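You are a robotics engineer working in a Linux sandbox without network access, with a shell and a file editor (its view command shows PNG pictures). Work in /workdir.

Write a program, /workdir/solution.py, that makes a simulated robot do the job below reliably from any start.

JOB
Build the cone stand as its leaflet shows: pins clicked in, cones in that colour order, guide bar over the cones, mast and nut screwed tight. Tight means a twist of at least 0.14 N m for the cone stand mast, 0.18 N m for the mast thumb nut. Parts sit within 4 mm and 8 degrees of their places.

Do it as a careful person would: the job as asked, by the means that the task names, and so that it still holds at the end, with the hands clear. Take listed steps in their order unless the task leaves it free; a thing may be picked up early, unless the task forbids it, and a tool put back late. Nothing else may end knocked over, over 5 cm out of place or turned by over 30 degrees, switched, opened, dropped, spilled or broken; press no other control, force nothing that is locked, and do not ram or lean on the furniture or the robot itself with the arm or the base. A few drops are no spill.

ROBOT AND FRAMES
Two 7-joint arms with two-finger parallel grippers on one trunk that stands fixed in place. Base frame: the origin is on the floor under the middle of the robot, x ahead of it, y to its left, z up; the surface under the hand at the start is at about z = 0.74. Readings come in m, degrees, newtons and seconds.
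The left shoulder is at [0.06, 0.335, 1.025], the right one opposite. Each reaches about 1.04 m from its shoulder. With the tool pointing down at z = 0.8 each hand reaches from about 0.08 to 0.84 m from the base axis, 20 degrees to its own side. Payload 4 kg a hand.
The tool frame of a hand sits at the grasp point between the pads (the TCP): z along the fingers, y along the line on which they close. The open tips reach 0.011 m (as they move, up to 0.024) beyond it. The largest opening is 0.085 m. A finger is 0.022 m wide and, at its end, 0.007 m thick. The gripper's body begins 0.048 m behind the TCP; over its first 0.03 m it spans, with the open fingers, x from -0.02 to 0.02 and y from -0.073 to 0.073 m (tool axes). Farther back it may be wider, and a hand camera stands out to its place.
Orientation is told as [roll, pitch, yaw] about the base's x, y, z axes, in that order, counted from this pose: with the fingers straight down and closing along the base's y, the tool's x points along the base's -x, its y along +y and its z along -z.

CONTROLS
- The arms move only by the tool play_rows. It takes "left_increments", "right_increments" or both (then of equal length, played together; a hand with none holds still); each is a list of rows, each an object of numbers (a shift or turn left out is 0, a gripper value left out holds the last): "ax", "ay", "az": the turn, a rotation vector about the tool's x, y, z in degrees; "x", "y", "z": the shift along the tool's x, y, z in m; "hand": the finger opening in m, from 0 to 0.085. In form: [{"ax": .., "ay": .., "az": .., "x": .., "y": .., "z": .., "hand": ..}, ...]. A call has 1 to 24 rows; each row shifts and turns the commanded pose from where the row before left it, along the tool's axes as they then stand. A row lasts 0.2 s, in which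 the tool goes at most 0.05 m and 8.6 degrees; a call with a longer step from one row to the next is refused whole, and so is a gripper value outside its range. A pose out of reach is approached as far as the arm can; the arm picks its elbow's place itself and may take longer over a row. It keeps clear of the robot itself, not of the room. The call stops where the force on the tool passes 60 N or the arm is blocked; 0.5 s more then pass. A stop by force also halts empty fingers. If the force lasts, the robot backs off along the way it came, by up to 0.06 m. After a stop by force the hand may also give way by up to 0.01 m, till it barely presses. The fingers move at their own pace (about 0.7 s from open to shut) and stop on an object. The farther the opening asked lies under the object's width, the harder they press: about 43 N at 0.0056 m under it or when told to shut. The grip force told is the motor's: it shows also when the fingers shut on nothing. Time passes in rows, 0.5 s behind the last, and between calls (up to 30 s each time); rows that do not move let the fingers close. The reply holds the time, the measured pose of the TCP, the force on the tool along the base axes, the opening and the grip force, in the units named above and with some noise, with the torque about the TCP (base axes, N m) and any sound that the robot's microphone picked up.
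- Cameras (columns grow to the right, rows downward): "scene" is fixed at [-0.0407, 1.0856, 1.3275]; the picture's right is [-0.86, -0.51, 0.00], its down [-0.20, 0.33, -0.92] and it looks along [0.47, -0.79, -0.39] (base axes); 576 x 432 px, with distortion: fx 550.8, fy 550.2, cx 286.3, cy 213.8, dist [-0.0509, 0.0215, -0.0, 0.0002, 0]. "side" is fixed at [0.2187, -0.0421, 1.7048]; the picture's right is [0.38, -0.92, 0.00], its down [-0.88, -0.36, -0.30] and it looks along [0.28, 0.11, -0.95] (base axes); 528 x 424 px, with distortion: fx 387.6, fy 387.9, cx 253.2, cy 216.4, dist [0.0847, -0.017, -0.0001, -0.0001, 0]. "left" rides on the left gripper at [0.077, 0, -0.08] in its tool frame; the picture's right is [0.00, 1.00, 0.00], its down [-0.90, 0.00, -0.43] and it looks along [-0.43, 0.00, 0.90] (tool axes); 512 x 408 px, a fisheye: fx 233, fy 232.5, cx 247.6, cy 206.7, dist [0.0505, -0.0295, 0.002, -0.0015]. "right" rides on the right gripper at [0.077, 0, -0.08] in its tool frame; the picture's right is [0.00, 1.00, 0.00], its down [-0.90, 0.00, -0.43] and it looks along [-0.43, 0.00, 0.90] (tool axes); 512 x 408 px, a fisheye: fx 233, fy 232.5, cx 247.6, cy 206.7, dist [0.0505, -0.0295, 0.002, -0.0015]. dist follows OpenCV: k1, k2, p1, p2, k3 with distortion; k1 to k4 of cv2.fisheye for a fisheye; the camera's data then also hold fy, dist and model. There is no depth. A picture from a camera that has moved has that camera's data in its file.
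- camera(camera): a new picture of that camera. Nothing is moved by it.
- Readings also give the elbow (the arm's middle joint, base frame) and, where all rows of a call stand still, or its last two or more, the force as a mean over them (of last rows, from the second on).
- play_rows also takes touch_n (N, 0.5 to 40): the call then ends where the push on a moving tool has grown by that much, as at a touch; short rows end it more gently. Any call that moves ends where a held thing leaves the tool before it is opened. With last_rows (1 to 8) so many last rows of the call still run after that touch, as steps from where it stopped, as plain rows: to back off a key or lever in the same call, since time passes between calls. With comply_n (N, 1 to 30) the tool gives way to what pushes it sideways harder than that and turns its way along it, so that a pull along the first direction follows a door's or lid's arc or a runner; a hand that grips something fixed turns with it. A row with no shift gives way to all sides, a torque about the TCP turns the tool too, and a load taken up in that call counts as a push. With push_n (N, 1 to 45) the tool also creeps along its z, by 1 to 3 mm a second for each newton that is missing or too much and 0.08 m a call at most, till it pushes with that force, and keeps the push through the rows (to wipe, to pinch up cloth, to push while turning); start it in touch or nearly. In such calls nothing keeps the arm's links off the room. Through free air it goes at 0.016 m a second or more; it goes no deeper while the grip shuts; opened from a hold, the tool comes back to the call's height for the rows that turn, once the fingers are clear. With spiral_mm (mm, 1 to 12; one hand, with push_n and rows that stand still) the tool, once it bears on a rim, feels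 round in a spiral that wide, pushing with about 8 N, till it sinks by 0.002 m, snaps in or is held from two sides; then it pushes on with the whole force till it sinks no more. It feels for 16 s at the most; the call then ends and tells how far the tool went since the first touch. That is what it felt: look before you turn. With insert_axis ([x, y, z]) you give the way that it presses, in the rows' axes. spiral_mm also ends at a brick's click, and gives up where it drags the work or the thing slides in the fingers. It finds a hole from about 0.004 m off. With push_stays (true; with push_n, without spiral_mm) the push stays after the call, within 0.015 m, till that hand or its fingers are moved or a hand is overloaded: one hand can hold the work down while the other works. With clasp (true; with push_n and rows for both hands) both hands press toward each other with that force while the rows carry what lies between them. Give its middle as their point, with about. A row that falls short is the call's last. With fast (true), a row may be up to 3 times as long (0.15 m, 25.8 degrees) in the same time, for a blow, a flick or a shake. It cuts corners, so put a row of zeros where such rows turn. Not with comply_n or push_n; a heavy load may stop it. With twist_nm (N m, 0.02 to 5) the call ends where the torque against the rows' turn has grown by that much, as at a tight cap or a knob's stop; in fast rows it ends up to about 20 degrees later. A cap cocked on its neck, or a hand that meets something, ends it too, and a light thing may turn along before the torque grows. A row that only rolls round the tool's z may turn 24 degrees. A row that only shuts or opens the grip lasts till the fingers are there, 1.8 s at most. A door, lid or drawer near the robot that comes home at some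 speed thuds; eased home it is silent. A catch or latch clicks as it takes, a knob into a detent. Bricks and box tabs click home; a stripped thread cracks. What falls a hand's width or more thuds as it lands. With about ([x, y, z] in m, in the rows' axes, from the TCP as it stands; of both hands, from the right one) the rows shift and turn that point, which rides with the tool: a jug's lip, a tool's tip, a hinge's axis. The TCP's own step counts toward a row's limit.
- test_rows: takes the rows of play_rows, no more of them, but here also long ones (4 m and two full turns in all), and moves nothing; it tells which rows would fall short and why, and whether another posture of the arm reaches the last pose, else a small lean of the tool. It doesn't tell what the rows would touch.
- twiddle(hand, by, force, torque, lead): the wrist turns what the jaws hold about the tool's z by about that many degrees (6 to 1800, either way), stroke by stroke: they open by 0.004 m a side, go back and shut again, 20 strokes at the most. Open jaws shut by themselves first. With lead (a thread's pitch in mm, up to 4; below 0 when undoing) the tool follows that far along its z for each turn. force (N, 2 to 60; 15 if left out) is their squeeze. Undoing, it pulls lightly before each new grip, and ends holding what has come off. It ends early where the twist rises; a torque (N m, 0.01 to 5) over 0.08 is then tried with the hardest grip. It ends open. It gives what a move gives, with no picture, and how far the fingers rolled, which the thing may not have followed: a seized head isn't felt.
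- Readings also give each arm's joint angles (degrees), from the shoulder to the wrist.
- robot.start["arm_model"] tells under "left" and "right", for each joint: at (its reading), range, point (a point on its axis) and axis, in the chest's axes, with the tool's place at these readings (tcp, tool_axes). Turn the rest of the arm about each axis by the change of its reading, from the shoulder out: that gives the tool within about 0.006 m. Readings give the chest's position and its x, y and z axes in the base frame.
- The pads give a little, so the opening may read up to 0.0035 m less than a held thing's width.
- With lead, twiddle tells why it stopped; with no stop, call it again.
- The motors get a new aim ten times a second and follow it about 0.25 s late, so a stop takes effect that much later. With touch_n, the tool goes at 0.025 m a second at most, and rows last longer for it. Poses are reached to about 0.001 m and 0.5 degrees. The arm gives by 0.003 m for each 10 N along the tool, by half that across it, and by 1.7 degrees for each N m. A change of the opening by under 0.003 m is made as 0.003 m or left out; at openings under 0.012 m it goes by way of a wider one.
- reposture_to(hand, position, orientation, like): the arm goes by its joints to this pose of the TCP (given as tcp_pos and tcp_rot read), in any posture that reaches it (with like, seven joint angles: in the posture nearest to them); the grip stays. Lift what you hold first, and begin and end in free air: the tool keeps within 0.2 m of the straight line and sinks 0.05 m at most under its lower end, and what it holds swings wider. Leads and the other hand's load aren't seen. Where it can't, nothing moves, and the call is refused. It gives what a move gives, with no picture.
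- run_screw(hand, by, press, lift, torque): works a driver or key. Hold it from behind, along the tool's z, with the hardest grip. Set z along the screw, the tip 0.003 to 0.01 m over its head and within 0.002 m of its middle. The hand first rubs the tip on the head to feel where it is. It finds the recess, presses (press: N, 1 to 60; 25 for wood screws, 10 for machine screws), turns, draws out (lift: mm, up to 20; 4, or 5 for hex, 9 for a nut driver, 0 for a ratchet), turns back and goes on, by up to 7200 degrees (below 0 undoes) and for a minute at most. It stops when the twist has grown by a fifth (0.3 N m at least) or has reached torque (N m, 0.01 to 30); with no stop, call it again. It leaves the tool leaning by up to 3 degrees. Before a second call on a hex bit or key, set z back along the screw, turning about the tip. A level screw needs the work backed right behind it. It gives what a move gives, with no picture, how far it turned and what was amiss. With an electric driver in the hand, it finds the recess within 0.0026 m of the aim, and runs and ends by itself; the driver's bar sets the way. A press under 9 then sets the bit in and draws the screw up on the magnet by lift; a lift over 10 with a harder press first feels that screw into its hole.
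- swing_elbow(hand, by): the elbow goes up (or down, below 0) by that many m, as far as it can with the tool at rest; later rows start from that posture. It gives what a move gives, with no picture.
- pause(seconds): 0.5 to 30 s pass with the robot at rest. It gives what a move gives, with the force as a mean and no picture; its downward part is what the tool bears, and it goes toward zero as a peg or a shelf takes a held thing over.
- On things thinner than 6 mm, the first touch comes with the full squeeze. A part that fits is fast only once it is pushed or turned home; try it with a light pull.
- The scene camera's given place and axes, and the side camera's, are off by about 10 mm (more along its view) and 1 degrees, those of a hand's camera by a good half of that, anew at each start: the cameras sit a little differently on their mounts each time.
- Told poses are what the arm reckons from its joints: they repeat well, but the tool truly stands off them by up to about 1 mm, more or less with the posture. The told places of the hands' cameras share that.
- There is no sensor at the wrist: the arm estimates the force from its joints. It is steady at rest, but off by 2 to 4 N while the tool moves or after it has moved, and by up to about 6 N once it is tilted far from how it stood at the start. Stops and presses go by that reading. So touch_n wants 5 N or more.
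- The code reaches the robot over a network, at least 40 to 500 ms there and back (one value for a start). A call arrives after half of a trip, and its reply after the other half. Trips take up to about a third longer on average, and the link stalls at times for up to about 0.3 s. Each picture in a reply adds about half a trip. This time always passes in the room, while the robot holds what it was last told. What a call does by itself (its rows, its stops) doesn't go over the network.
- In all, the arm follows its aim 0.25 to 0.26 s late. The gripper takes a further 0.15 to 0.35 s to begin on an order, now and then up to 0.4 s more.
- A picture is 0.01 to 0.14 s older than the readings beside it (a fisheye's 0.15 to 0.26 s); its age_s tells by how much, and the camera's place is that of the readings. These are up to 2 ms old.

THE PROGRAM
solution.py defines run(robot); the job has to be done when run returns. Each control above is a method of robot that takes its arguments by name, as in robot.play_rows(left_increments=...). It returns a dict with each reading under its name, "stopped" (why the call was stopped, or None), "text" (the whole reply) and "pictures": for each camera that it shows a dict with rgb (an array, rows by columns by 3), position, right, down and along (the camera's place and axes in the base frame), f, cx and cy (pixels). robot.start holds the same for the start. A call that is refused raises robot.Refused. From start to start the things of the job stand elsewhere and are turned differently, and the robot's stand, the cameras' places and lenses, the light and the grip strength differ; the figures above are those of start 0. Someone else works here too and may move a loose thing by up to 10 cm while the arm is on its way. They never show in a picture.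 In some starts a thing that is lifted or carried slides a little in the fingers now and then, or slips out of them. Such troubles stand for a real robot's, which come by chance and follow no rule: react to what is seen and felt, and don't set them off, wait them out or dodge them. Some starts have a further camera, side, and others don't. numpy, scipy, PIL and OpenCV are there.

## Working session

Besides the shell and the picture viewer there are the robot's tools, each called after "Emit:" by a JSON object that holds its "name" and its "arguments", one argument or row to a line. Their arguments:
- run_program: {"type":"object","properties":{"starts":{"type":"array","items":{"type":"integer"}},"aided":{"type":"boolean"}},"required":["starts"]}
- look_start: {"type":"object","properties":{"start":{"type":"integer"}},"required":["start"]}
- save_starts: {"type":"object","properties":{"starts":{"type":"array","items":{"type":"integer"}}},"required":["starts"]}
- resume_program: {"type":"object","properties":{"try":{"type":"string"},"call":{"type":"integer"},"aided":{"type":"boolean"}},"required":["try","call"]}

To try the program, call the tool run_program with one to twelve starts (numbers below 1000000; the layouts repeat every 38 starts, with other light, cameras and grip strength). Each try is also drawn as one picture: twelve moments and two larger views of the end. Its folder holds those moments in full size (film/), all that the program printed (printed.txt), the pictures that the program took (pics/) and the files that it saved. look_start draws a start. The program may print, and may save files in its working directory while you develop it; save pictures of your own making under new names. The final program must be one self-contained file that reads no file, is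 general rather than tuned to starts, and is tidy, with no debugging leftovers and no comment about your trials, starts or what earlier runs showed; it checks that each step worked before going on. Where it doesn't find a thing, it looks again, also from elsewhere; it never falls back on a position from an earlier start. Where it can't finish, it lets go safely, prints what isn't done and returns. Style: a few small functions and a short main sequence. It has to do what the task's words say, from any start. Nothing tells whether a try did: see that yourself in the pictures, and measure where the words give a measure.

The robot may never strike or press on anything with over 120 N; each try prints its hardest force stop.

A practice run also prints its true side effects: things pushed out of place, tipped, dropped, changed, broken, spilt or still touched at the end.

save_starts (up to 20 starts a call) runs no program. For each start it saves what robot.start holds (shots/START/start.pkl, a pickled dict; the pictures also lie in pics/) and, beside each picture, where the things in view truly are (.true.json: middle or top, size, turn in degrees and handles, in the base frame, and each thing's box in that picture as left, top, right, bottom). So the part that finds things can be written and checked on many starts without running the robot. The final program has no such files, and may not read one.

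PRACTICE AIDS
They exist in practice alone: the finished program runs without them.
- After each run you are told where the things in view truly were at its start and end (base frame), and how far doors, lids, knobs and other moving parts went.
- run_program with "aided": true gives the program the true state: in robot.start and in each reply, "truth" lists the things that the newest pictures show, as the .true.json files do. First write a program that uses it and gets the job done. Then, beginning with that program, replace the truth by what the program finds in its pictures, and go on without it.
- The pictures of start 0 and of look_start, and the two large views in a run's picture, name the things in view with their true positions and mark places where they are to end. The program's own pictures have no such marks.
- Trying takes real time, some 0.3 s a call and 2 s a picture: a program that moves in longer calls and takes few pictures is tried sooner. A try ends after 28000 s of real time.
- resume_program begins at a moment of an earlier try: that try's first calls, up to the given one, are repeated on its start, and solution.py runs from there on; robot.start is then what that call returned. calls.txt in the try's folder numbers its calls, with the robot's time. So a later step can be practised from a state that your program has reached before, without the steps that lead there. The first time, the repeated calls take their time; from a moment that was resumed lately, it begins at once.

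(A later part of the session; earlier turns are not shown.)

Emit:
{"name": "run_program", "arguments": {
  "starts": [180,181,182,183,184,185,186,187,188,189]
}}

```text
start 180: the program ran to its end; ended at 1379 s after 791 calls; force stops 0; side effects: none; picture: runs/061_start180/film.png
truly, at the start (base frame, m): cone stand base middle [0.731, 0.104, 0.748], turned 88.0 degrees; cone holder middle [0.52, -0.18, 0.762], turned 84.0 degrees; hemming thread cone middle [0.681, -0.206, 0.789], turned 36.0 degrees; cone holder middle [0.766, -0.217, 0.762], turned -93.0 degrees; hemming thread cone middle [0.523, -0.317, 0.789], turned 61.0 degrees; cone holder middle [0.738, -0.313, 0.762], turned -87.0 degrees; hemming thread cone middle [0.834, -0.315, 0.789], turned -132.0 degrees; thread guide bar middle [0.502, 0.088, 0.746], turned 49.0 degrees; cone stand mast middle [0.77, -0.048, 0.869], turned -86.0 degrees; spool pin middle [0.625, -0.057, 0.796], turned -86.0 degrees; spool pin middle [0.67, -0.054, 0.796], turned -86.0 degrees; spool pin middle [0.715, -0.051, 0.796], turned -86.0 degrees; mast thumb nut middle [0.595, -0.158, 0.747], turned -119.0 degrees; pin block middle [0.7, -0.052, 0.753], turned -86.0 degrees; quilt block frame middle [0.645, 0.335, 0.749], turned -90.0 degrees
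truly, at the end (base frame, m): cone stand base middle [0.731, 0.104, 0.748], turned 88.0 degrees; cone holder middle [0.751, 0.033, 0.778], turned 54.0 degrees; hemming thread cone middle [0.752, 0.033, 0.81], turned 26.0 degrees; cone holder middle [0.753, 0.104, 0.778], turned -92.0 degrees; hemming thread cone middle [0.752, 0.103, 0.81], turned 61.0 degrees; cone holder middle [0.755, 0.173, 0.778], turned -97.0 degrees; hemming thread cone middle [0.754, 0.172, 0.81], turned -143.0 degrees; thread guide bar middle [0.722, 0.103, 0.952], turned 87.0 degrees; cone stand mast middle [0.693, 0.105, 0.859], turned -75.0 degrees; spool pin middle [0.751, 0.033, 0.786], turned -36.0 degrees; spool pin middle [0.753, 0.103, 0.786], turned -175.0 degrees; spool pin middle [0.755, 0.173, 0.786], turned -87.0 degrees; mast thumb nut middle [0.693, 0.105, 0.966], turned -139.0 degrees; square patch middle [0.545, 0.485, 0.753], turned -90.0 degrees; strip patch middle [0.575, 0.55, 0.753], turned -90.0 degrees; strip patch middle [0.59, 0.615, 0.753], turned -90.0 degrees

start 181: the program ran to its end; ended at 2257 s after 1332 calls; force stops 0; side effects: none; picture: runs/061_start181/film.png
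truly, at the start (base frame, m): cone stand base middle [0.672, 0.213, 0.748], turned 104.0 degrees; cone holder middle [0.472, 0.08, 0.762], turned 167.0 degrees; hemming thread cone middle [0.408, -0.125, 0.789], turned -168.0 degrees; cone holder middle [0.61, -0.117, 0.762], turned -152.0 degrees; hemming thread cone middle [0.748, -0.221, 0.789], turned -26.0 degrees; cone holder middle [0.724, -0.067, 0.762], turned -72.0 degrees; hemming thread cone middle [0.505, -0.057, 0.789], turned 173.0 degrees; thread guide bar middle [0.447, 0.241, 0.746], turned -13.0 degrees; cone stand mast middle [0.721, 0.044, 0.869], turned -87.0 degrees; spool pin middle [0.576, 0.037, 0.796], turned -87.0 degrees; spool pin middle [0.621, 0.039, 0.796], turned -87.0 degrees; spool pin middle [0.666, 0.041, 0.796], turned -87.0 degrees; mast thumb nut middle [0.543, 0.35, 0.747], turned 118.0 degrees; quilt block frame middle [0.595, 0.485, 0.749], turned -90.0 degrees; pin block middle [0.651, 0.041, 0.753], turned -87.0 degrees; square patch middle [0.495, 0.635, 0.753], turned -90.0 degrees
truly, at the end (base frame, m): cone stand base middle [0.672, 0.213, 0.748], turned 104.0 degrees; cone holder middle [0.711, 0.151, 0.778], turned 167.0 degrees; hemming thread cone middle [0.71, 0.15, 0.81], turned -168.0 degrees; cone holder middle [0.693, 0.219, 0.778], turned -162.0 degrees; hemming thread cone middle [0.693, 0.218, 0.81], turned -90.0 degrees; cone holder middle [0.676, 0.286, 0.778], turned -36.0 degrees; hemming thread cone middle [0.676, 0.287, 0.81], turned 173.0 degrees; thread guide bar middle [0.663, 0.211, 0.952], turned 105.0 degrees; cone stand mast middle [0.636, 0.204, 0.859], turned 165.0 degrees; spool pin middle [0.676, 0.286, 0.786], turned -40.0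 degrees; spool pin middle [0.694, 0.219, 0.786], turned -165.0 degrees; spool pin middle [0.711, 0.151, 0.786], turned -140.0 degrees; mast thumb nut middle [0.636, 0.204, 0.966], turned 93.0 degrees; square patch middle [0.495, 0.635, 0.753], turned -90.0 degrees; quilt block frame middle [0.595, 0.485, 0.749], turned -90.0 degrees; strip patch middle [0.525, 0.7, 0.753], turned -90.0 degrees
Trying again because the mast slipped out of the fingers.
Trying again because the fingers missed the mast.
Trying again because the pin doesn't click in.
Trying again because the pin doesn't click in.
Trying again because the holder doesn't go down on its post.
Trying again because the teal has been moved.

start 182: the program ran to its end; ended at 1206 s after 607 calls; force stops 0; side effects: none; picture: runs/061_start182/film.png
truly, at the start (base frame, m): cone stand base middle [0.646, 0.144, 0.748], turned -73.0 degrees; cone holder middle [0.634, -0.282, 0.762], turned 14.0 degrees; hemming thread cone middle [0.754, -0.3, 0.789], turned -178.0 degrees; cone holder middle [0.436, -0.032, 0.762], turned 4.0 degrees; hemming thread cone middle [0.738, -0.213, 0.789], turned -6.0 degrees; cone holder middle [0.736, -0.131, 0.762], turned -83.0 degrees; hemming thread cone middle [0.642, -0.14, 0.789], turned 47.0 degrees; thread guide bar middle [0.415, 0.142, 0.746], turned 44.0 degrees; cone stand mast middle [0.736, -0.035, 0.869], turned -85.0 degrees; spool pin middle [0.592, -0.047, 0.796], turned -85.0 degrees; spool pin middle [0.637, -0.043, 0.796], turned -85.0 degrees; spool pin middle [0.681, -0.039, 0.796], turned -85.0 degrees; mast thumb nut middle [0.797, -0.194, 0.747], turned -96.0 degrees; pin block middle [0.666, -0.041, 0.753], turned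 -85.0 degrees; quilt block frame middle [0.645, 0.385, 0.749], turned -90.0 degrees
truly, at the end (base frame, m): cone stand base middle [0.646, 0.144, 0.748], turned -73.0 degrees; cone holder middle [0.646, 0.071, 0.778], turned 13.0 degrees; hemming thread cone middle [0.604, 0.204, 0.81], turned -178.0 degrees; cone holder middle [0.604, 0.204, 0.778], turned 5.0 degrees; hemming thread cone middle [0.625, 0.138, 0.81], turned -7.0 degrees; cone holder middle [0.625, 0.138, 0.778], turned 16.0 degrees; hemming thread cone middle [0.646, 0.07, 0.81], turned 46.0 degrees; thread guide bar middle [0.654, 0.148, 0.952], turned -73.0 degrees; cone stand mast middle [0.682, 0.156, 0.859], turned -86.0 degrees; spool pin middle [0.604, 0.205, 0.786], turned -75.0 degrees; spool pin middle [0.624, 0.138, 0.786], turned -25.0 degrees; spool pin middle [0.645, 0.071, 0.786], turned -87.0 degrees; mast thumb nut middle [0.682, 0.156, 0.966], turned -80.0 degrees; square patch middle [0.545, 0.535, 0.753], turned -90.0 degrees; strip patch middle [0.575, 0.6, 0.753], turned -90.0 degrees; strip patch middle [0.59, 0.665, 0.753], turned -90.0 degrees

start 183: the program ran to its end; ended at 910 s after 569 calls; force stops 0; side effects: none; picture: runs/061_start183/film.png
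truly, at the start (base frame, m): cone stand base middle [0.62, 0.178, 0.748], turned -95.0 degrees; cone holder middle [0.685, -0.23, 0.762], turned -18.0 degrees; hemming thread cone middle [0.603, -0.114, 0.789], turned 168.0 degrees; cone holder middle [0.453, -0.081, 0.762], turned -57.0 degrees; hemming thread cone middle [0.582, -0.267, 0.789], turned -86.0 degrees; cone holder middle [0.685, -0.063, 0.762], turned -95.0 degrees; hemming thread cone middle [0.321, -0.104, 0.789], turned 101.0 degrees; thread guide bar middle [0.435, 0.246, 0.746], turned -170.0 degrees; cone stand mast middle [0.656, 0.006, 0.869], turned -90.0 degrees; spool pin middle [0.511, 0.005, 0.796], turned -90.0 degrees; spool pin middle [0.556, 0.006, 0.796], turned -90.0 degrees; spool pin middle [0.601, 0.006, 0.796], turned -90.0 degrees; mast thumb nut middle [0.526, -0.119, 0.747], turned 75.0 degrees; pin block middle [0.586, 0.006, 0.753], turned -90.0 degrees; quilt block frame middle [0.595, 0.435, 0.749], turned -90.0 degrees; cone stand leaflet middle [0.844, -0.05, 0.873], turned -88.0 degrees
truly, at the end (base frame, m): cone stand base middle [0.62, 0.178, 0.748], turned -95.0 degrees; cone holder middle [0.591, 0.111, 0.778], turned -17.0 degrees; hemming thread cone middle [0.605, 0.249, 0.81], turned 169.0 degrees; cone holder middle [0.604, 0.25, 0.778], turned -57.0 degrees; hemming thread cone middle [0.598, 0.18, 0.81], turned -86.0 degrees; cone holder middle [0.598, 0.18, 0.778], turned -95.0 degrees; hemming thread cone middle [0.592, 0.11, 0.81], turned 100.0 degrees; thread guide bar middle [0.629, 0.18, 0.952], turned -101.0 degrees; cone stand mast middle [0.657, 0.175, 0.859], turned -79.0 degrees; spool pin middle [0.604, 0.25, 0.786], turned -91.0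 degrees; spool pin middle [0.598, 0.18, 0.786], turned -59.0 degrees; spool pin middle [0.591, 0.111, 0.786], turned -89.0 degrees; mast thumb nut middle [0.657, 0.175, 0.966], turned 48.0 degrees; square patch middle [0.495, 0.585, 0.753], turned -90.0 degrees; strip patch middle [0.525, 0.65, 0.753], turned -90.0 degrees; quilt block frame middle [0.595, 0.435, 0.749], turned -90.0 degrees

start 184: the program ran to its end; ended at 1544 s after 796 calls; force stops 0; side effects: none; picture: runs/061_start184/film.png
truly, at the start (base frame, m): cone stand base middle [0.671, 0.085, 0.748], turned -78.0 degrees; cone holder middle [0.47, -0.365, 0.762], turned -176.0 degrees; hemming thread cone middle [0.482, -0.206, 0.789], turned 90.0 degrees; cone holder middle [0.364, -0.086, 0.762], turned 134.0 degrees; hemming thread cone middle [0.579, -0.319, 0.789], turned -18.0 degrees; cone holder middle [0.707, -0.322, 0.762], turned -75.0 degrees; hemming thread cone middle [0.666, -0.181, 0.789], turned -96.0 degrees; thread guide bar middle [0.413, 0.079, 0.746], turned 170.0 degrees; cone stand mast middle [0.634, -0.073, 0.869], turned -78.0 degrees; spool pin middle [0.492, -0.102, 0.796], turned -78.0 degrees; spool pin middle [0.536, -0.093, 0.796], turned -78.0 degrees; spool pin middle [0.58, -0.084, 0.796], turned -78.0 degrees; mast thumb nut middle [0.527, 0.069, 0.747], turned 94.0 degrees; quilt block frame middle [0.595, 0.335, 0.749], turned -90.0 degrees; pin block middle [0.565, -0.087, 0.753], turned -78.0 degrees; square patch middle [0.495, 0.485, 0.753], turned -90.0 degrees
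truly, at the end (base frame, m): cone stand base middle [0.671, 0.085, 0.748], turned -78.0 degrees; cone holder middle [0.649, 0.081, 0.778], turned -177.0 degrees; hemming thread cone middle [0.635, 0.149, 0.81], turned 90.0 degrees; cone holder middle [0.635, 0.149, 0.778], turned 136.0 degrees; hemming thread cone middle [0.649, 0.081, 0.81], turned -17.0 degrees; cone holder middle [0.664, 0.012, 0.778], turned -74.0 degrees; hemming thread cone middle [0.664, 0.011, 0.81], turned -96.0 degrees; thread guide bar middle [0.68, 0.086, 0.952], turned -77.0 degrees; cone stand mast middle [0.708, 0.093, 0.859], turned -67.0 degrees; spool pin middle [0.635, 0.149, 0.786], turned -159.0 degrees; spool pin middle [0.649, 0.08, 0.786], turned -34.0 degrees; spool pin middle [0.663, 0.012, 0.786], turned -81.0 degrees; mast thumb nut middle [0.708, 0.093, 0.966], turned 38.0 degrees; square patch middle [0.495, 0.485, 0.753], turned -90.0 degrees; strip patch middle [0.525, 0.55, 0.753], turned -90.0 degrees; strip patch middle [0.54, 0.615, 0.753], turned -90.0 degrees
Trying again because the pin slipped out of the fingers.
Trying again because the bar slipped out of the fingers.

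start 185: the program ran to its end; ended at 1593 s after 800 calls; force stops 0; side effects: none; picture: runs/061_start185/film.png
truly, at the start (base frame, m): cone stand base middle [0.543, -0.044, 0.748], turned 92.0 degrees; cone holder middle [0.811, 0.317, 0.762], turned 122.0 degrees; hemming thread cone middle [0.499, 0.293, 0.789], turned 104.0 degrees; cone holder middle [0.748, 0.22, 0.762], turned -83.0 degrees; hemming thread cone middle [0.536, 0.21, 0.789], turned 22.0 degrees; cone holder middle [0.666, 0.218, 0.762], turned -50.0 degrees; hemming thread cone middle [0.754, 0.104, 0.789], turned 18.0 degrees; thread guide bar middle [0.728, -0.054, 0.746], turned -117.0 degrees; cone stand mast middle [0.468, 0.119, 0.869], turned 83.0 degrees; spool pin middle [0.612, 0.101, 0.796], turned 83.0 degrees; spool pin middle [0.567, 0.106, 0.796], turned 83.0 degrees; spool pin middle [0.522, 0.112, 0.796], turned 83.0 degrees; mast thumb nut middle [0.715, -0.204, 0.747], turned 80.0 degrees; pin block middle [0.537, 0.11, 0.753], turned 83.0 degrees; cone stand leaflet middle [0.326, 0.065, 0.873], turned 90.0 degrees; quilt block frame middle [0.605, -0.335, 0.749], turned 90.0 degrees
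truly, at the end (base frame, m): cone stand base middle [0.543, -0.044, 0.748], turned 92.0 degrees; cone holder middle [0.562, 0.027, 0.778], turned 95.0 degrees; hemming thread cone middle [0.568, -0.113, 0.81], turned 144.0 degrees; cone holder middle [0.565, -0.043, 0.778], turned -118.0 degrees; hemming thread cone middle [0.565, -0.043, 0.81], turned 2.0 degrees; cone holder middle [0.568, -0.113, 0.778], turned -49.0 degrees; hemming thread cone middle [0.562, 0.026, 0.81], turned 144.0 degrees; thread guide bar middle [0.534, -0.045, 0.952], turned 93.0 degrees; cone stand mast middle [0.505, -0.046, 0.859], turned 94.0 degrees; spool pin middle [0.562, 0.027, 0.786], turned 83.0 degrees; spool pin middle [0.565, -0.043, 0.786], turned -167.0 degrees; spool pin middle [0.568, -0.113, 0.786], turned 80.0 degrees; mast thumb nut middle [0.505, -0.046, 0.966], turned 61.0 degrees; quilt block leaflet middle [0.326, -0.455, 0.873], turned 90.0 degrees; strip patch middle [0.525, -0.55, 0.753], turned 90.0 degrees; strip patch middle [0.51, -0.615, 0.753], turned 90.0 degrees
Trying again because the pink slipped out of the fingers.

start 186: the program ran to its end; ended at 1136 s after 663 calls; force stops 0; side effects: none; picture: runs/061_start186/film.png
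truly, at the start (base frame, m): cone stand base middle [0.655, 0.103, 0.748], turned -84.0 degrees; cone holder middle [0.421, -0.147, 0.762], turned 60.0 degrees; hemming thread cone middle [0.318, -0.136, 0.789], turned 62.0 degrees; cone holder middle [0.386, -0.29, 0.762], turned 44.0 degrees; hemming thread cone middle [0.66, -0.26, 0.789], turned 52.0 degrees; cone holder middle [0.522, -0.19, 0.762], turned -119.0 degrees; hemming thread cone middle [0.377, -0.032, 0.789], turned -105.0 degrees; thread guide bar middle [0.416, 0.139, 0.746], turned 177.0 degrees; cone stand mast middle [0.728, -0.068, 0.869], turned -80.0 degrees; spool pin middle [0.585, -0.093, 0.796], turned -80.0 degrees; spool pin middle [0.63, -0.085, 0.796], turned -80.0 degrees; spool pin middle [0.674, -0.078, 0.796], turned -80.0 degrees; mast thumb nut middle [0.473, 0.044, 0.747], turned -17.0 degrees; quilt block frame middle [0.595, 0.385, 0.749], turned -90.0 degrees; square patch middle [0.495, 0.535, 0.753], turned -90.0 degrees; pin block middle [0.659, -0.08, 0.753], turned -80.0 degrees
truly, at the end (base frame, m): cone stand base middle [0.655, 0.104, 0.748], turned -84.0 degrees; cone holder middle [0.626, 0.171, 0.778], turned 60.0 degrees; hemming thread cone middle [0.627, 0.172, 0.81], turned 61.0 degrees; cone holder middle [0.641, 0.031, 0.778], turned 44.0 degrees; hemming thread cone middle [0.633, 0.101, 0.81], turned 51.0 degrees; cone holder middle [0.634, 0.101, 0.778], turned -118.0 degrees; hemming thread cone middle [0.641, 0.032, 0.81], turned -105.0 degrees; thread guide bar middle [0.664, 0.104, 0.952], turned -84.0 degrees; cone stand mast middle [0.693, 0.107, 0.859], turned -81.0 degrees; spool pin middle [0.626, 0.171, 0.786], turned -79.0 degrees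; spool pin middle [0.633, 0.101, 0.786], turned -31.0 degrees; spool pin middle [0.641, 0.032, 0.786], turned -80.0 degrees; mast thumb nut middle [0.693, 0.107, 0.966], turned -56.0 degrees; square patch middle [0.495, 0.535, 0.753], turned -90.0 degrees; strip patch middle [0.525, 0.6, 0.753], turned -90.0 degrees; strip patch middle [0.54, 0.665, 0.753], turned -90.0 degrees

start 187: the program ran to its end; ended at 1130 s after 690 calls; force stops 0; side effects: none; picture: runs/061_start187/film.png
truly, at the start (base frame, m): cone stand base middle [0.688, 0.201, 0.748], turned -95.0 degrees; cone holder middle [0.461, 0.094, 0.762], turned -24.0 degrees; hemming thread cone middle [0.611, -0.132, 0.789], turned -103.0 degrees; cone holder middle [0.733, -0.179, 0.762], turned 129.0 degrees; hemming thread cone middle [0.473, -0.053, 0.789], turned -5.0 degrees; cone holder middle [0.744, -0.081, 0.762], turned -154.0 degrees; hemming thread cone middle [0.368, -0.09, 0.789], turned 69.0 degrees; thread guide bar middle [0.496, 0.281, 0.746], turned 126.0 degrees; cone stand mast middle [0.743, 0.034, 0.869], turned -85.0 degrees; spool pin middle [0.598, 0.021, 0.796], turned -85.0 degrees; spool pin middle [0.643, 0.025, 0.796], turned -85.0 degrees; spool pin middle [0.688, 0.029, 0.796], turned -85.0 degrees; mast thumb nut middle [0.672, -0.038, 0.747], turned -109.0 degrees; pin block middle [0.673, 0.028, 0.753], turned -85.0 degrees; quilt block frame middle [0.645, 0.485, 0.749], turned -90.0 degrees; cone stand leaflet middle [0.903, 0.138, 0.873], turned -87.0 degrees
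truly, at the end (base frame, m): cone stand base middle [0.689, 0.201, 0.748], turned -95.0 degrees; cone holder middle [0.673, 0.273, 0.778], turned -25.0 degrees; hemming thread cone middle [0.673, 0.273, 0.81], turned -103.0 degrees; cone holder middle [0.661, 0.133, 0.778], turned 129.0 degrees; hemming thread cone middle [0.668, 0.203, 0.81], turned -5.0 degrees; cone holder middle [0.667, 0.203, 0.778], turned -173.0 degrees; hemming thread cone middle [0.661, 0.133, 0.81], turned 69.0 degrees; thread guide bar middle [0.698, 0.2, 0.952], turned -94.0 degrees; cone stand mast middle [0.726, 0.198, 0.859], turned -74.0 degrees; spool pin middle [0.672, 0.273, 0.786], turned -86.0 degrees; spool pin middle [0.666, 0.203, 0.786], turned -54.0 degrees; spool pin middle [0.66, 0.133, 0.786], turned -76.0 degrees; mast thumb nut middle [0.726, 0.198, 0.966], turned -81.0 degrees; square patch middle [0.545, 0.635, 0.753], turned -90.0 degrees; quilt block frame middle [0.645, 0.485, 0.749], turned -90.0 degrees; strip patch middle [0.575, 0.7, 0.753], turned -90.0 degrees

start 188: the program ran to its end; ended at 1058 s after 666 calls; force stops 0; side effects: none; picture: runs/061_start188/film.png
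truly, at the start (base frame, m): cone stand base middle [0.724, 0.206, 0.748], turned -104.0 degrees; cone holder middle [0.447, -0.044, 0.762], turned 103.0 degrees; hemming thread cone middle [0.588, -0.036, 0.789], turned 91.0 degrees; cone holder middle [0.702, -0.054, 0.762], turned 9.0 degrees; hemming thread cone middle [0.756, -0.157, 0.789], turned -152.0 degrees; cone holder middle [0.613, -0.114, 0.762], turned -178.0 degrees; hemming thread cone middle [0.562, 0.156, 0.789], turned 12.0 degrees; thread guide bar middle [0.517, 0.293, 0.746], turned 30.0 degrees; cone stand mast middle [0.735, 0.05, 0.869], turned -90.0 degrees; spool pin middle [0.59, 0.05, 0.796], turned -90.0 degrees; spool pin middle [0.635, 0.05, 0.796], turned -90.0 degrees; spool pin middle [0.68, 0.05, 0.796], turned -90.0 degrees; mast thumb nut middle [0.41, 0.046, 0.747], turned 44.0 degrees; quilt block frame middle [0.645, 0.485, 0.749], turned -90.0 degrees; square patch middle [0.545, 0.635, 0.753], turned -90.0 degrees; pin block middle [0.665, 0.05, 0.753], turned -90.0 degrees
truly, at the end (base frame, m): cone stand base middle [0.724, 0.206, 0.748], turned -104.0 degrees; cone holder middle [0.719, 0.279, 0.778], turned 103.0 degrees; hemming thread cone middle [0.719, 0.279, 0.81], turned 92.0 degrees; cone holder middle [0.686, 0.143, 0.778], turned 40.0 degrees; hemming thread cone middle [0.703, 0.211, 0.81], turned -162.0 degrees; cone holder middle [0.702, 0.211, 0.778], turned -177.0 degrees; hemming thread cone middle [0.687, 0.142, 0.81], turned 12.0 degrees; thread guide bar middle [0.733, 0.204, 0.952], turned -104.0 degrees; cone stand mast middle [0.76, 0.197, 0.859], turned -69.0 degrees; spool pin middle [0.719, 0.279, 0.786], turned -91.0 degrees; spool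 pin middle [0.702, 0.211, 0.786], turned -60.0 degrees; spool pin middle [0.686, 0.143, 0.786], turned -91.0 degrees; mast thumb nut middle [0.76, 0.197, 0.966], turned -4.0 degrees; square patch middle [0.545, 0.635, 0.753], turned -90.0 degrees; quilt block frame middle [0.645, 0.485, 0.749], turned -90.0 degrees; strip patch middle [0.575, 0.7, 0.753], turned -90.0 degrees

start 189: the program ran to its end; ended at 920 s after 568 calls; force stops 0; side effects: none; picture: runs/061_start189/film.png
truly, at the start (base frame, m): cone stand base middle [0.71, 0.214, 0.748], turned 111.0 degrees; cone holder middle [0.412, 0.093, 0.762], turned 146.0 degrees; hemming thread cone middle [0.673, -0.095, 0.789], turned -135.0 degrees; cone holder middle [0.569, 0.112, 0.762], turned 20.0 degrees; hemming thread cone middle [0.779, -0.005, 0.789], turned 63.0 degrees; cone holder middle [0.637, -0.209, 0.762], turned -126.0 degrees; hemming thread cone middle [0.485, -0.148, 0.789], turned -145.0 degrees; thread guide bar middle [0.406, 0.243, 0.746], turned -45.0 degrees; cone stand mast middle [0.677, 0.005, 0.869], turned -100.0 degrees; spool pin middle [0.534, 0.029, 0.796], turned -100.0 degrees; spool pin middle [0.578, 0.022, 0.796], turned -100.0 degrees; spool pin middle [0.623, 0.014, 0.796], turned -100.0 degrees; mast thumb nut middle [0.474, 0.006, 0.747], turned -137.0 degrees; pin block middle [0.608, 0.017, 0.753], turned -100.0 degrees; quilt block frame middle [0.645, 0.485, 0.749], turned -90.0 degrees
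truly, at the end (base frame, m): cone stand base middle [0.71, 0.214, 0.748], turned 111.0 degrees; cone holder middle [0.756, 0.156, 0.778], turned -174.0 degrees; hemming thread cone middle [0.756, 0.158, 0.81], turned -96.0 degrees; cone holder middle [0.731, 0.222, 0.778], turned 20.0 degrees; hemming thread cone middle [0.73, 0.222, 0.81], turned 23.0 degrees; cone holder middle [0.706, 0.287, 0.778], turned -126.0 degrees; hemming thread cone middle [0.705, 0.288, 0.81], turned -144.0 degrees; thread guide bar middle [0.701, 0.211, 0.952], turned 113.0 degrees; cone stand mast middle [0.675, 0.2, 0.859], turned -78.0 degrees; spool pin middle [0.756, 0.156, 0.786], turned -84.0 degrees; spool pin middle [0.731, 0.222, 0.786], turned 156.0 degrees; spool pin middle [0.706, 0.287, 0.786], turned -99.0 degrees; mast thumb nut middle [0.675, 0.2, 0.966], turned -165.0 degrees; square patch middle [0.545, 0.635, 0.753], turned -90.0 degrees; quilt block frame middle [0.645, 0.485, 0.749], turned -90.0 degrees; strip patch middle [0.575, 0.7, 0.753], turned -90.0 degrees
```

```bash
cd /workdir && cmp solution.py old/final_f.py && echo same; ls runs | tail -12; cat dev/sum.sh; ls runs/061_start183; cat runs/061_start183/printed.txt | tail
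```

```text
same
059_start179
060_start174
061_start180
061_start181
061_start182
061_start183
061_start184
061_start185
061_start186
061_start187
061_start188
061_start189
# sum.sh RUNPREFIX : short summary of logs
for d in /workdir/runs/$1*; do echo "== $(basename $d) $(tail -1 $d/calls.txt | cut -d' ' -f1-3) pecks=$(grep -c '] peck' $d/log.txt) spirals=$(grep -c '] spiral' $d/log.txt) untw=$(grep -c UNTWIST $d/log.txt) $(tail -n2 $d/printed.txt | cut -c1-200)"; grep -E 'SETBACK|HELD UP|STOPPED|relay| fallen|opening|set down' $d/log.txt | sed -E 's/ \[\[.*//; s/np.float64//g; s/([0-9]\.[0-9]{2})[0-9]{4,}/\1/g' | cut -c1-170 | head -${2:-12}; done
calls.txt
film
film.png
pics
printed.txt
solution.py
```

View /workdir/runs/061_start183/film.png

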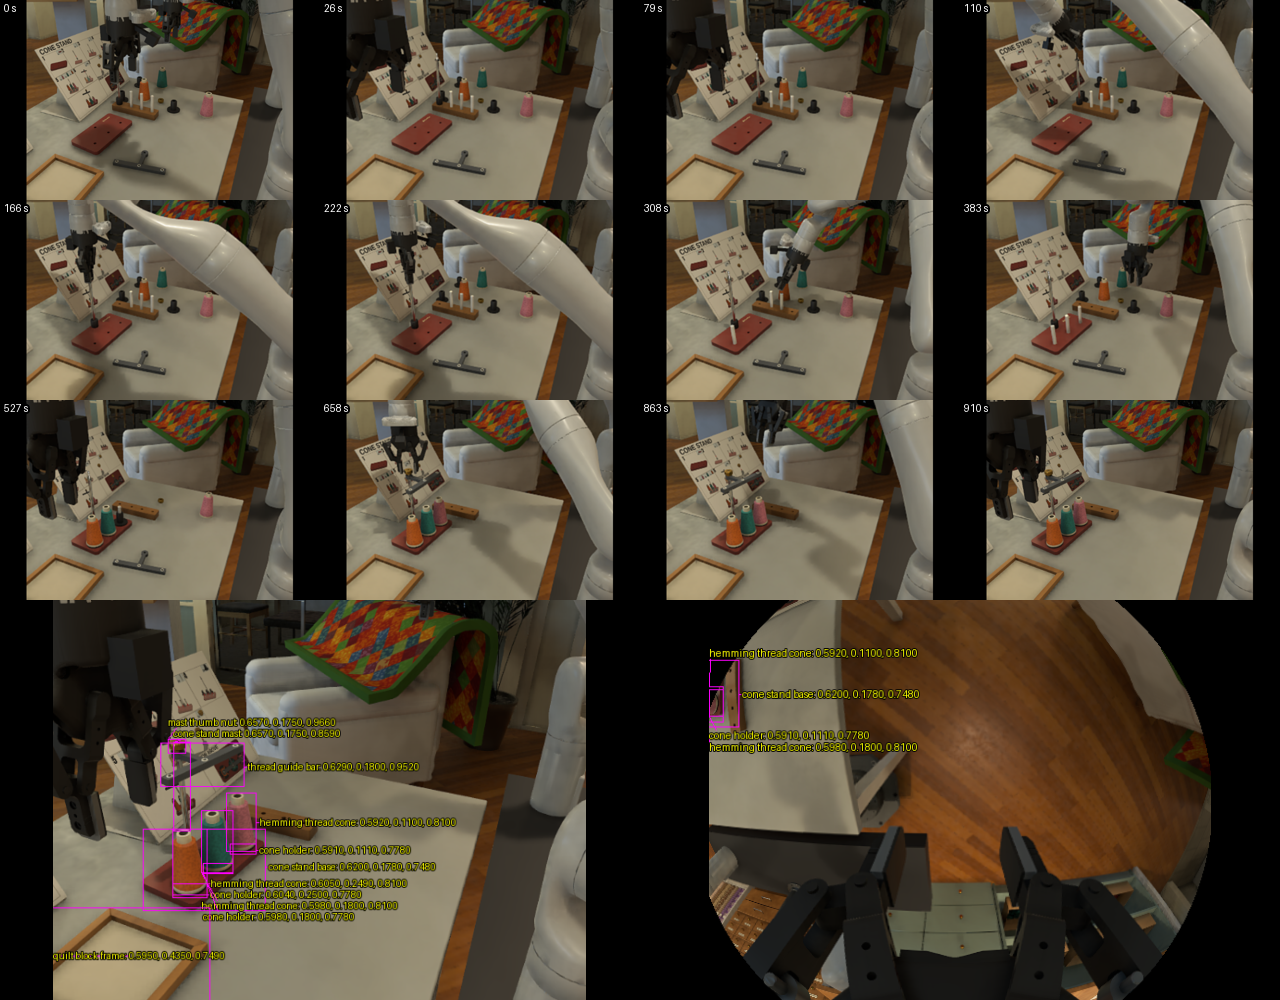

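```bash
cd /workdir && cat > dev/chk061.py <<'E'
import numpy as np
# start: base xy, base turn, bar xy, bar turn, mast xy, cones in listed order
D = {
180: ((.731,.104),88,(.722,.103),87,(.693,.105),[(.752,.033),(.752,.103),(.754,.172)]),
181: ((.672,.213),104,(.663,.211),105,(.636,.204),[(.710,.150),(.693,.218),(.676,.287)]),
182: ((.646,.144),-73,(.654,.148),-73,(.682,.156),[(.604,.204),(.625,.138),(.646,.070)]),
183: ((.620,.178),-95,(.629,.180),-101,(.657,.175),[(.605,.249),(.598,.180),(.592,.110)]),
184: ((.671,.085),-78,(.680,.086),-77,(.708,.093),[(.635,.149),(.649,.081),(.664,.011)]),
185: ((.543,-.044),92,(.534,-.045),93,(.505,-.046),[(.568,-.113),(.565,-.043),(.562,.026)]),
186: ((.655,.104),-84,(.664,.104),-84,(.693,.107),[(.627,.172),(.633,.101),(.641,.032)]),
187: ((.689,.201),-95,(.698,.200),-94,(.726,.198),[(.673,.273),(.668,.203),(.661,.133)]),
188: ((.724,.206),-104,(.733,.204),-104,(.760,.197),[(.719,.279),(.703,.211),(.687,.142)]),
189: ((.710,.214),111,(.701,.211),113,(.675,.200),[(.756,.158),(.730,.222),(.705,.288)]),
}
for s,(b,t,bar,bt,m,c) in D.items():
    a=np.radians(t); R=np.array([[np.cos(a),np.sin(a)],[-np.sin(a),np.cos(a)]])
    L=lambda p:R@(np.array(p)-b)*1000
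    ce=[np.linalg.norm(L(p)-(x,-22)) for p,x in zip(c,(-70,0,70))]
    print(s,'cones mm',np.round(ce,1),'mast',np.round(np.linalg.norm(L(m)-(0,38)),1),'bar',np.round(np.linalg.norm(L(bar)-(0,9)),1),'deg',bt-t)
E
./py chk061.py; grep -n "def \|^class " src/60_job.py; sed -n '/def screw_nut/,$p' src/60_job.py | head -150
```

```text
180 cones mm [1.5 1.  1.9] mast 0.3 bar 1.3 deg -1
181 cones mm [0.5 0.5 0.9] mast 0.9 bar 0.3 deg 1
182 cones mm [0.7 0.4 0.8] mast 1.0 bar 1.5 deg 0
183 cones mm [1.  0.1 0.2] mast 0.9 bar 2.8 deg -6
184 cones mm [0.1 0.7 1. ] mast 0.2 bar 0.9 deg 1
185 cones mm [0.6 0.2 0.9] mast 0.7 bar 0.7 deg 1
186 cones mm [1.4 0.7 0.6] mast 1.0 bar 0.9 deg 0
187 cones mm [0.4 0.9 0.2] mast 0.9 bar 0.2 deg 1
188 cones mm [0.6 0.5 1.9] mast 0.9 bar 0.3 deg 0
189 cones mm [1.5 0.6 0.9] mast 0.6 bar 0.6 deg 2
7:class Job:
8:    def __init__(self, robot):
14:    def way(self, hand, goal):
18:    def travel(self, hand, goal):
31:    def park(self, hand):
45:    def survey(self):
68:    def look_round(self, thing):
83:    def prepare(self):
90:    def confirm(self, hand, thing):
95:    def pick(self, hand, thing, hold, heading):
124:    def fetch(self, thing, goal, rise):
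150:    def push_free(self, thing):
170:    def carry(self, hand, goal, rise):
181:    def set_down(self, hand, spot):
195:    def put_aside(self, hand):
206:    def release(self, hand):
211:    def check_mast(self, hand):
222:    def feel_rim(self, hand, seated, rim, aside):
232:    def peck(self, hand, aim, rim, count, spacing):
247:    def spiral(self, hand, aim):
256:    def find_hole(self, hand, seated, rim):
268:    def slip_on(self, hand, seated, rim):
285:    def press(self, hand, most):
299:    def press_top(self, hand, pin):
314:    def fit(self, kind, hole, z, rim):
342:    def plan_strokes(self, thing, width, low):
355:    def screw(self, kind, grip, degrees, pitch, tight):
393:    def square_bar(self):
422:    def inspect(self):
432:    def mount_mast(self):
437:    def start_nut(self):
442:    def back_off(self, hand):
447:    def recover(self, failures):
458:    def attempt(self, step, *args):
471:    def withdraw(self):
479:def steps(job):
495:def run(robot):
```

```bash
cd /workdir && tail -75 runs/061_start183/calls.txt | cut -c1-220; for d in runs/061*; do echo "== $d"; cat $d/printed.txt; done
```

```text
495 794.0 s play_rows
496 795.0 s play_rows
497 796.3 s play_rows
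498 797.5 s play_rows
499 798.3 s play_rows
500 799.3 s play_rows
501 800.3 s play_rows
502 801.1 s play_rows
503 801.1 s camera
504 802.9 s play_rows
505 807.1 s play_rows
506 808.5 s play_rows
507 811.6 s play_rows
508 812.8 s play_rows
509 817.1 s play_rows
510 817.9 s play_rows
511 819.1 s play_rows
512 821.2 s play_rows
513 822.4 s play_rows
514 823.5 s play_rows
515 824.7 s play_rows
516 825.9 s play_rows
517 827.0 s play_rows
518 827.8 s play_rows
519 829.2 s play_rows
520 830.3 s play_rows
521 831.5 s play_rows
522 832.3 s play_rows
523 833.6 s play_rows
524 834.5 s play_rows
525 835.7 s play_rows
526 836.5 s play_rows
527 837.7 s play_rows
528 838.6 s play_rows
529 839.6 s play_rows
530 844.0 s play_rows
531 844.9 s play_rows
532 849.1 s play_rows
533 849.9 s play_rows
534 850.0 s camera
535 852.7 s play_rows
536 853.5 s play_rows
537 853.5 s camera
538 856.3 s play_rows
539 857.0 s play_rows
540 857.1 s camera
541 858.8 s play_rows
542 859.6 s play_rows
543 859.7 s camera
544 862.6 s play_rows
545 863.4 s play_rows
546 863.4 s camera
547 867.2 s play_rows
548 872.8 s play_rows
549 873.5 s play_rows
550 873.6 s camera
551 879.0 s play_rows
552 882.0 s play_rows
553 882.7 s play_rows
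554 882.8 s camera
555 886.3 s play_rows
556 891.2 s reposture_to
557 894.1 s play_rows
558 895.7 s play_rows
559 895.8 s camera
560 897.6 s play_rows
561 898.4 s play_rows
562 898.5 s camera
563 901.4 s play_rows
564 902.2 s play_rows
565 902.3 s camera
566 905.3 s play_rows
567 906.3 s play_rows
568 907.1 s play_rows
569 910.0 s play_rows
== runs/061_start180
== runs/061_start181
Trying again because the mast slipped out of the fingers.
Trying again because the fingers missed the mast.
Trying again because the pin doesn't click in.
Trying again because the pin doesn't click in.
Trying again because the holder doesn't go down on its post.
Trying again because the teal has been moved.
== runs/061_start182
== runs/061_start183
== runs/061_start184
Trying again because the pin slipped out of the fingers.
Trying again because the bar slipped out of the fingers.
== runs/061_start185
Trying again because the pink slipped out of the fingers.
== runs/061_start186
== runs/061_start187
== runs/061_start188
== runs/061_start189
```

```bash
cd /workdir && sed -n '340,520p' src/60_job.py
```

```text
        self.scene.look(hand, "fitted " + kind)  # dev

    def plan_strokes(self, thing, width, low):
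        """The hand, hold and first and last heading for the longest strokes round an upright part."""
        others = [other for other in self.scene.known(but=thing) if other.kind != "bar"]
        for lean, least in ((0, 120), (10, 100), (18, 90), (25, 80), (32, 50)):
            for hand in sorted(self.hands, key=lambda hand: np.linalg.norm(hand.shoulder - thing.pose[:3])):
                hold = hold_at(thing, width, low, lean)
                headings, costs = rate_headings(hand, thing, hold, 0, others)
                headings = headings[(costs < 4) & (abs(headings - hand.bearing(thing.pose)) < 145)]
                longest = max(np.split(headings, np.flatnonzero(np.diff(headings) > 10) + 1), key=len)
                if len(longest) and longest[-1] - longest[0] >= least:
                    return hand, hold, longest[-1], longest[0]
        raise Setback(f"no hand can turn the {thing.kind}")

    def screw(self, kind, grip, degrees, pitch, tight):
        """Turns the part in strokes by so many degrees in all; if tight, on till its twist has stopped three."""
        thing = self.scene.fitted(kind)
        hand, hold, first, last = self.plan_strokes(thing, *grip)
        note("strokes", hand.name, hold.lean, first, last, hand.joints)  # dev
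        middle = hand_pose(thing.pose, hold, (first + last) / 2)
        self.travel(hand, middle + UP * over(thing, middle))
        hand.grip(hold.width + 0.012)
        self.confirm(hand, thing)
        if hand.lower(hand_pose(thing.pose, hold, middle[3])) > 0.004:
            raise Setback(f"the fingers met something at the {kind}")
        stops = 0
        while (stops < 3 and thing.turned < degrees + 1400) if tight else thing.turned < degrees - 10:
            start = hand_pose(thing.pose, hold, first) - UP * pitch * min(thing.turned, degrees) / 360
            hand.go(start, within=0.001)
            hand.grip(0)
            if abs(hand.opening - hold.width) > 0.004:
                if hand.opening < hold.width / 2 and thing.turned < degrees / 2:
                    thing.seat, thing.lost, thing.turned = None, True, 0
                raise Setback(f"the fingers missed the {kind}")
            ending = tight and thing.turned > degrees - 90
            sweep = min(first - last, 90 if ending else degrees - 70 * tight - thing.turned)
            count = int(sweep / (5 if ending else 8.4 if hold.lean else 20)) + 1
            stroke = [row(turn=-sweep / count * tool_axes(start)[2])] * count
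            stopped = hand.play(stroke, about=[0, 0, PAD], twist_nm=0.3)
            done = first - hand.pose[3]
            thing.turned += done
            note("  stroke", round(thing.turned), round(done), hand.opening, hand.reply[hand.name + "_grasp_force"], hand.reply[hand.name + "_torque"], bool(stopped), "crack" in hand.reply["text"], hand.joints)  # dev
            stops += bool(stopped) and thing.turned > degrees
            hand.grip(hold.width + 0.012)
            if not hold.lean and done > 20:
                hand.play([row(turn=[0, 0, -done / count])] * count)
        hand.go(np.r_[hand.pose[:3], middle[3:]])
        hand.go(hand.pose + UP * over(thing, hand.pose))
        self.scene.look(hand, "stroke")  # dev
        if tight and stops < 3:
            raise Setback(f"the {kind} doesn't get tight")

    def square_bar(self):
        """Pushes the bar's stem round to where it should lie, and shuts the jaws on it there."""
        bar = self.scene.fitted("bar")
        turns = spaced(skew(bar, self.survey()), 0, 6)
        options = []
        for hand, lean, way in product(self.hands, (0, 15, 25, 35), (0, 180)):
            hold = bar_hold(True, lean, way)
            for heading, cost in zip(*rate_headings(hand, bar, hold, 0.035, self.scene.known(but=bar))):
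                arc = np.array([hand_pose(bar.place(0, 0, 0, turn), hold, heading + turn) for turn in turns])
                if cost < np.inf and hand.strain(arc + UP * 0.035).max() < 1:
                    options.append((cost + LEANS[lean], hand, hold, arc))
        if not options:
            raise Setback("no hand can reach the guide bar")
        _, hand, hold, arc = min(options, key=lambda option: option[0])
        note("square", hand.name, arc[-1], turns[0])  # dev
        self.travel(hand, arc[0] + UP * 0.035)
        hand.grip(0.045)
        self.scene.look(hand, "square")  # dev
        if hand.lower(arc[0]) > 0.004:
            raise Setback("the fingers met something at the guide bar")
        hand.go(*arc, within=0.0006)
        hand.grip(0)
        note("shut on stem", hand.opening, hand.force, hand.reply[hand.name + "_torque"])  # dev
        if abs(hand.opening - hold.width) > 0.002:
            raise Setback("the jaws don't shut on the guide bar's stem")
        hand.grip(0.03)
        hand.go(arc[-1] + UP * 0.035)
        self.scene.look(hand, "squared")  # dev

    def inspect(self):
        """Looks whether the bar and the cones sit in their places."""
        views = self.survey()
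        note("skew", skew(self.scene.fitted("bar"), views))  # dev
        if abs(skew(self.scene.fitted("bar"), views)) > 7:
            raise Setback("the guide bar is askew")
        missing = self.scene.missed([self.scene.fitted(colour) for colour in COLOURS], views)
        if missing:
            raise Setback(f"the {missing[0].kind} cone isn't in its place")

    def mount_mast(self):
        """Sets the mast in and screws it tight."""
        self.fit("mast", MAST_HOLE, 0.011, 0.005)
        self.screw("mast", COLLAR, 1450, 0.00125, tight=True)

    def start_nut(self):
        """Sets the nut on and runs it down to where the bar can only just be turned, for the nut drags it along."""
        self.fit("nut", MAST_HOLE, 0.224, 0.008)
        self.screw("nut", GRIPS["nut"][0], 2120, 0.001, tight=False)

    def back_off(self, hand):
        if not hand.held and hand.opening < 0.06:
            hand.grip(max(hand.opening, 0.01) + 0.012)
        hand.rise_to(hand.hover)

    def recover(self, failures):
        """After a setback, gets the hands clear, finds what was lost, and puts a held part down for a new grip."""
        for hand in self.hands:
            self.back_off(hand)
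        for thing in self.scene.loose():
            thing.lost = thing.fallen
        self.survey()
        for hand in self.hands:
            if hand.held and (hand.held.kind not in BLOCK_SEATS or failures > 1):
                self.put_aside(hand)

    def attempt(self, step, *args):
        self.tried, reason = [], None
        for failures in range(7):
            try:
                if failures:
                    print(f"Trying again because {reason}.")
                    self.recover(failures)
                return step(*args)
            except Setback as setback:
                note("SETBACK", setback, [hand.joints for hand in self.hands])  # dev
                reason = str(setback)
        raise Setback(reason)

    def withdraw(self):
        """Puts down whatever is held and takes the hands away from the work."""
        for action in (self.back_off, lambda hand: hand.held and self.put_aside(hand), self.park):
            for hand in self.hands:
                with suppress(Setback):
                    action(hand)


def steps(job):
    yield "finding the kit", job.prepare
    yield "the mast", job.mount_mast
    for number, hole in enumerate(PIN_HOLES, 1):
        yield f"pin {number}", job.fit, "pin", hole, 0.006, 0.010
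    for number, hole in enumerate(PIN_HOLES, 1):
        yield f"holder {number}", job.fit, "holder", hole, 0.016, 0.070
    for colour, hole in zip(job.scene.cone_order, PIN_HOLES):
        yield f"the {colour} cone", job.fit, colour, hole, 0.021, 0.065
    yield "the guide bar", job.fit, "bar", MAST_HOLE, 0.206, 0.026
    yield "running the nut down", job.start_nut
    yield "turning the bar over the cones", job.square_bar
    yield "screwing the nut tight", job.screw, "nut", GRIPS["nut"][0], 2190, 0.001, True
    yield "the last look", job.inspect


def run(robot):
    job = Job(robot)
    remaining = steps(job)
    for name, *step in remaining:
        try:
            job.attempt(*step)
        except Setback as setback:
            print(f"Stopped because {setback}. Not done:", ", ".join([name, *(later[0] for later in remaining)]))
    job.withdraw()
```

```bash
cd /workdir && cmp solution.py runs/061_start189/solution.py && echo "solution.py is the tested file"; grep -nE '^(import|from) ' solution.py; grep -nE '# dev|truth|open\(|pickle|imwrite|\.save\(|print\(' solution.py; grep -nE '#' solution.py | grep -iE 'trial|earlier|\bruns?\b|\bstarts?\b' ; ls runs/061_start183/pics | head -12; ls runs/061_start183/film; cat dev/mont.py | head -30
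```

```text
solution.py is the tested file
7:from collections import namedtuple
8:from contextlib import suppress
9:from itertools import permutations, product
11:import cv2
12:import numpy as np
13:from scipy.sparse.csgraph import dijkstra
14:from scipy.spatial.transform import Rotation
1467:                    print(f"Trying again because {reason}.")
1505:            print(f"Stopped because {setback}. Not done:", ", ".join([name, *(later[0] for later in remaining)]))
000_left.json
000_left.png
000_right.json
000_right.png
000_scene.json
000_scene.png
000_side.json
000_side.png
007_right.json
007_right.png
011_right.json
011_right.png
00_0s.png
01_26s.png
02_79s.png
03_110s.png
04_166s.png
05_222s.png
06_308s.png
07_383s.png
08_527s.png
09_658s.png
10_863s.png
11_910s.png
import cv2,sys,numpy as np
ims=[cv2.resize(cv2.imread('/workdir/runs/'+sys.argv[1]+'/'+n+'.png'),(450,360),interpolation=cv2.INTER_AREA) for n in sys.argv[2:]]
while len(ims)%3: ims.append(0*ims[0])
cv2.imwrite('/workdir/tmp/m.png',np.vstack([np.hstack(ims[i:i+3]) for i in range(0,len(ims),3)]))
```

```bash
cd /workdir && cat > dev/endm.py <<'E'
import cv2,glob,numpy as np
ims=[]
for s in range(180,190):
    f=sorted(glob.glob(f'/workdir/runs/061_start{s}/film/*.png'))[-1]
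    im=cv2.imread(f); im=cv2.resize(im,(480,360),interpolation=cv2.INTER_AREA)
    cv2.putText(im,str(s),(6,22),0,0.7,(0,255,255),2); ims.append(im)
while len(ims)%4: ims.append(0*ims[0])
cv2.imwrite('/workdir/tmp/m.png',np.vstack([np.hstack(ims[i:i+4]) for i in range(0,len(ims),4)]))
E
./py endm.py
```

```text
(no output)
```

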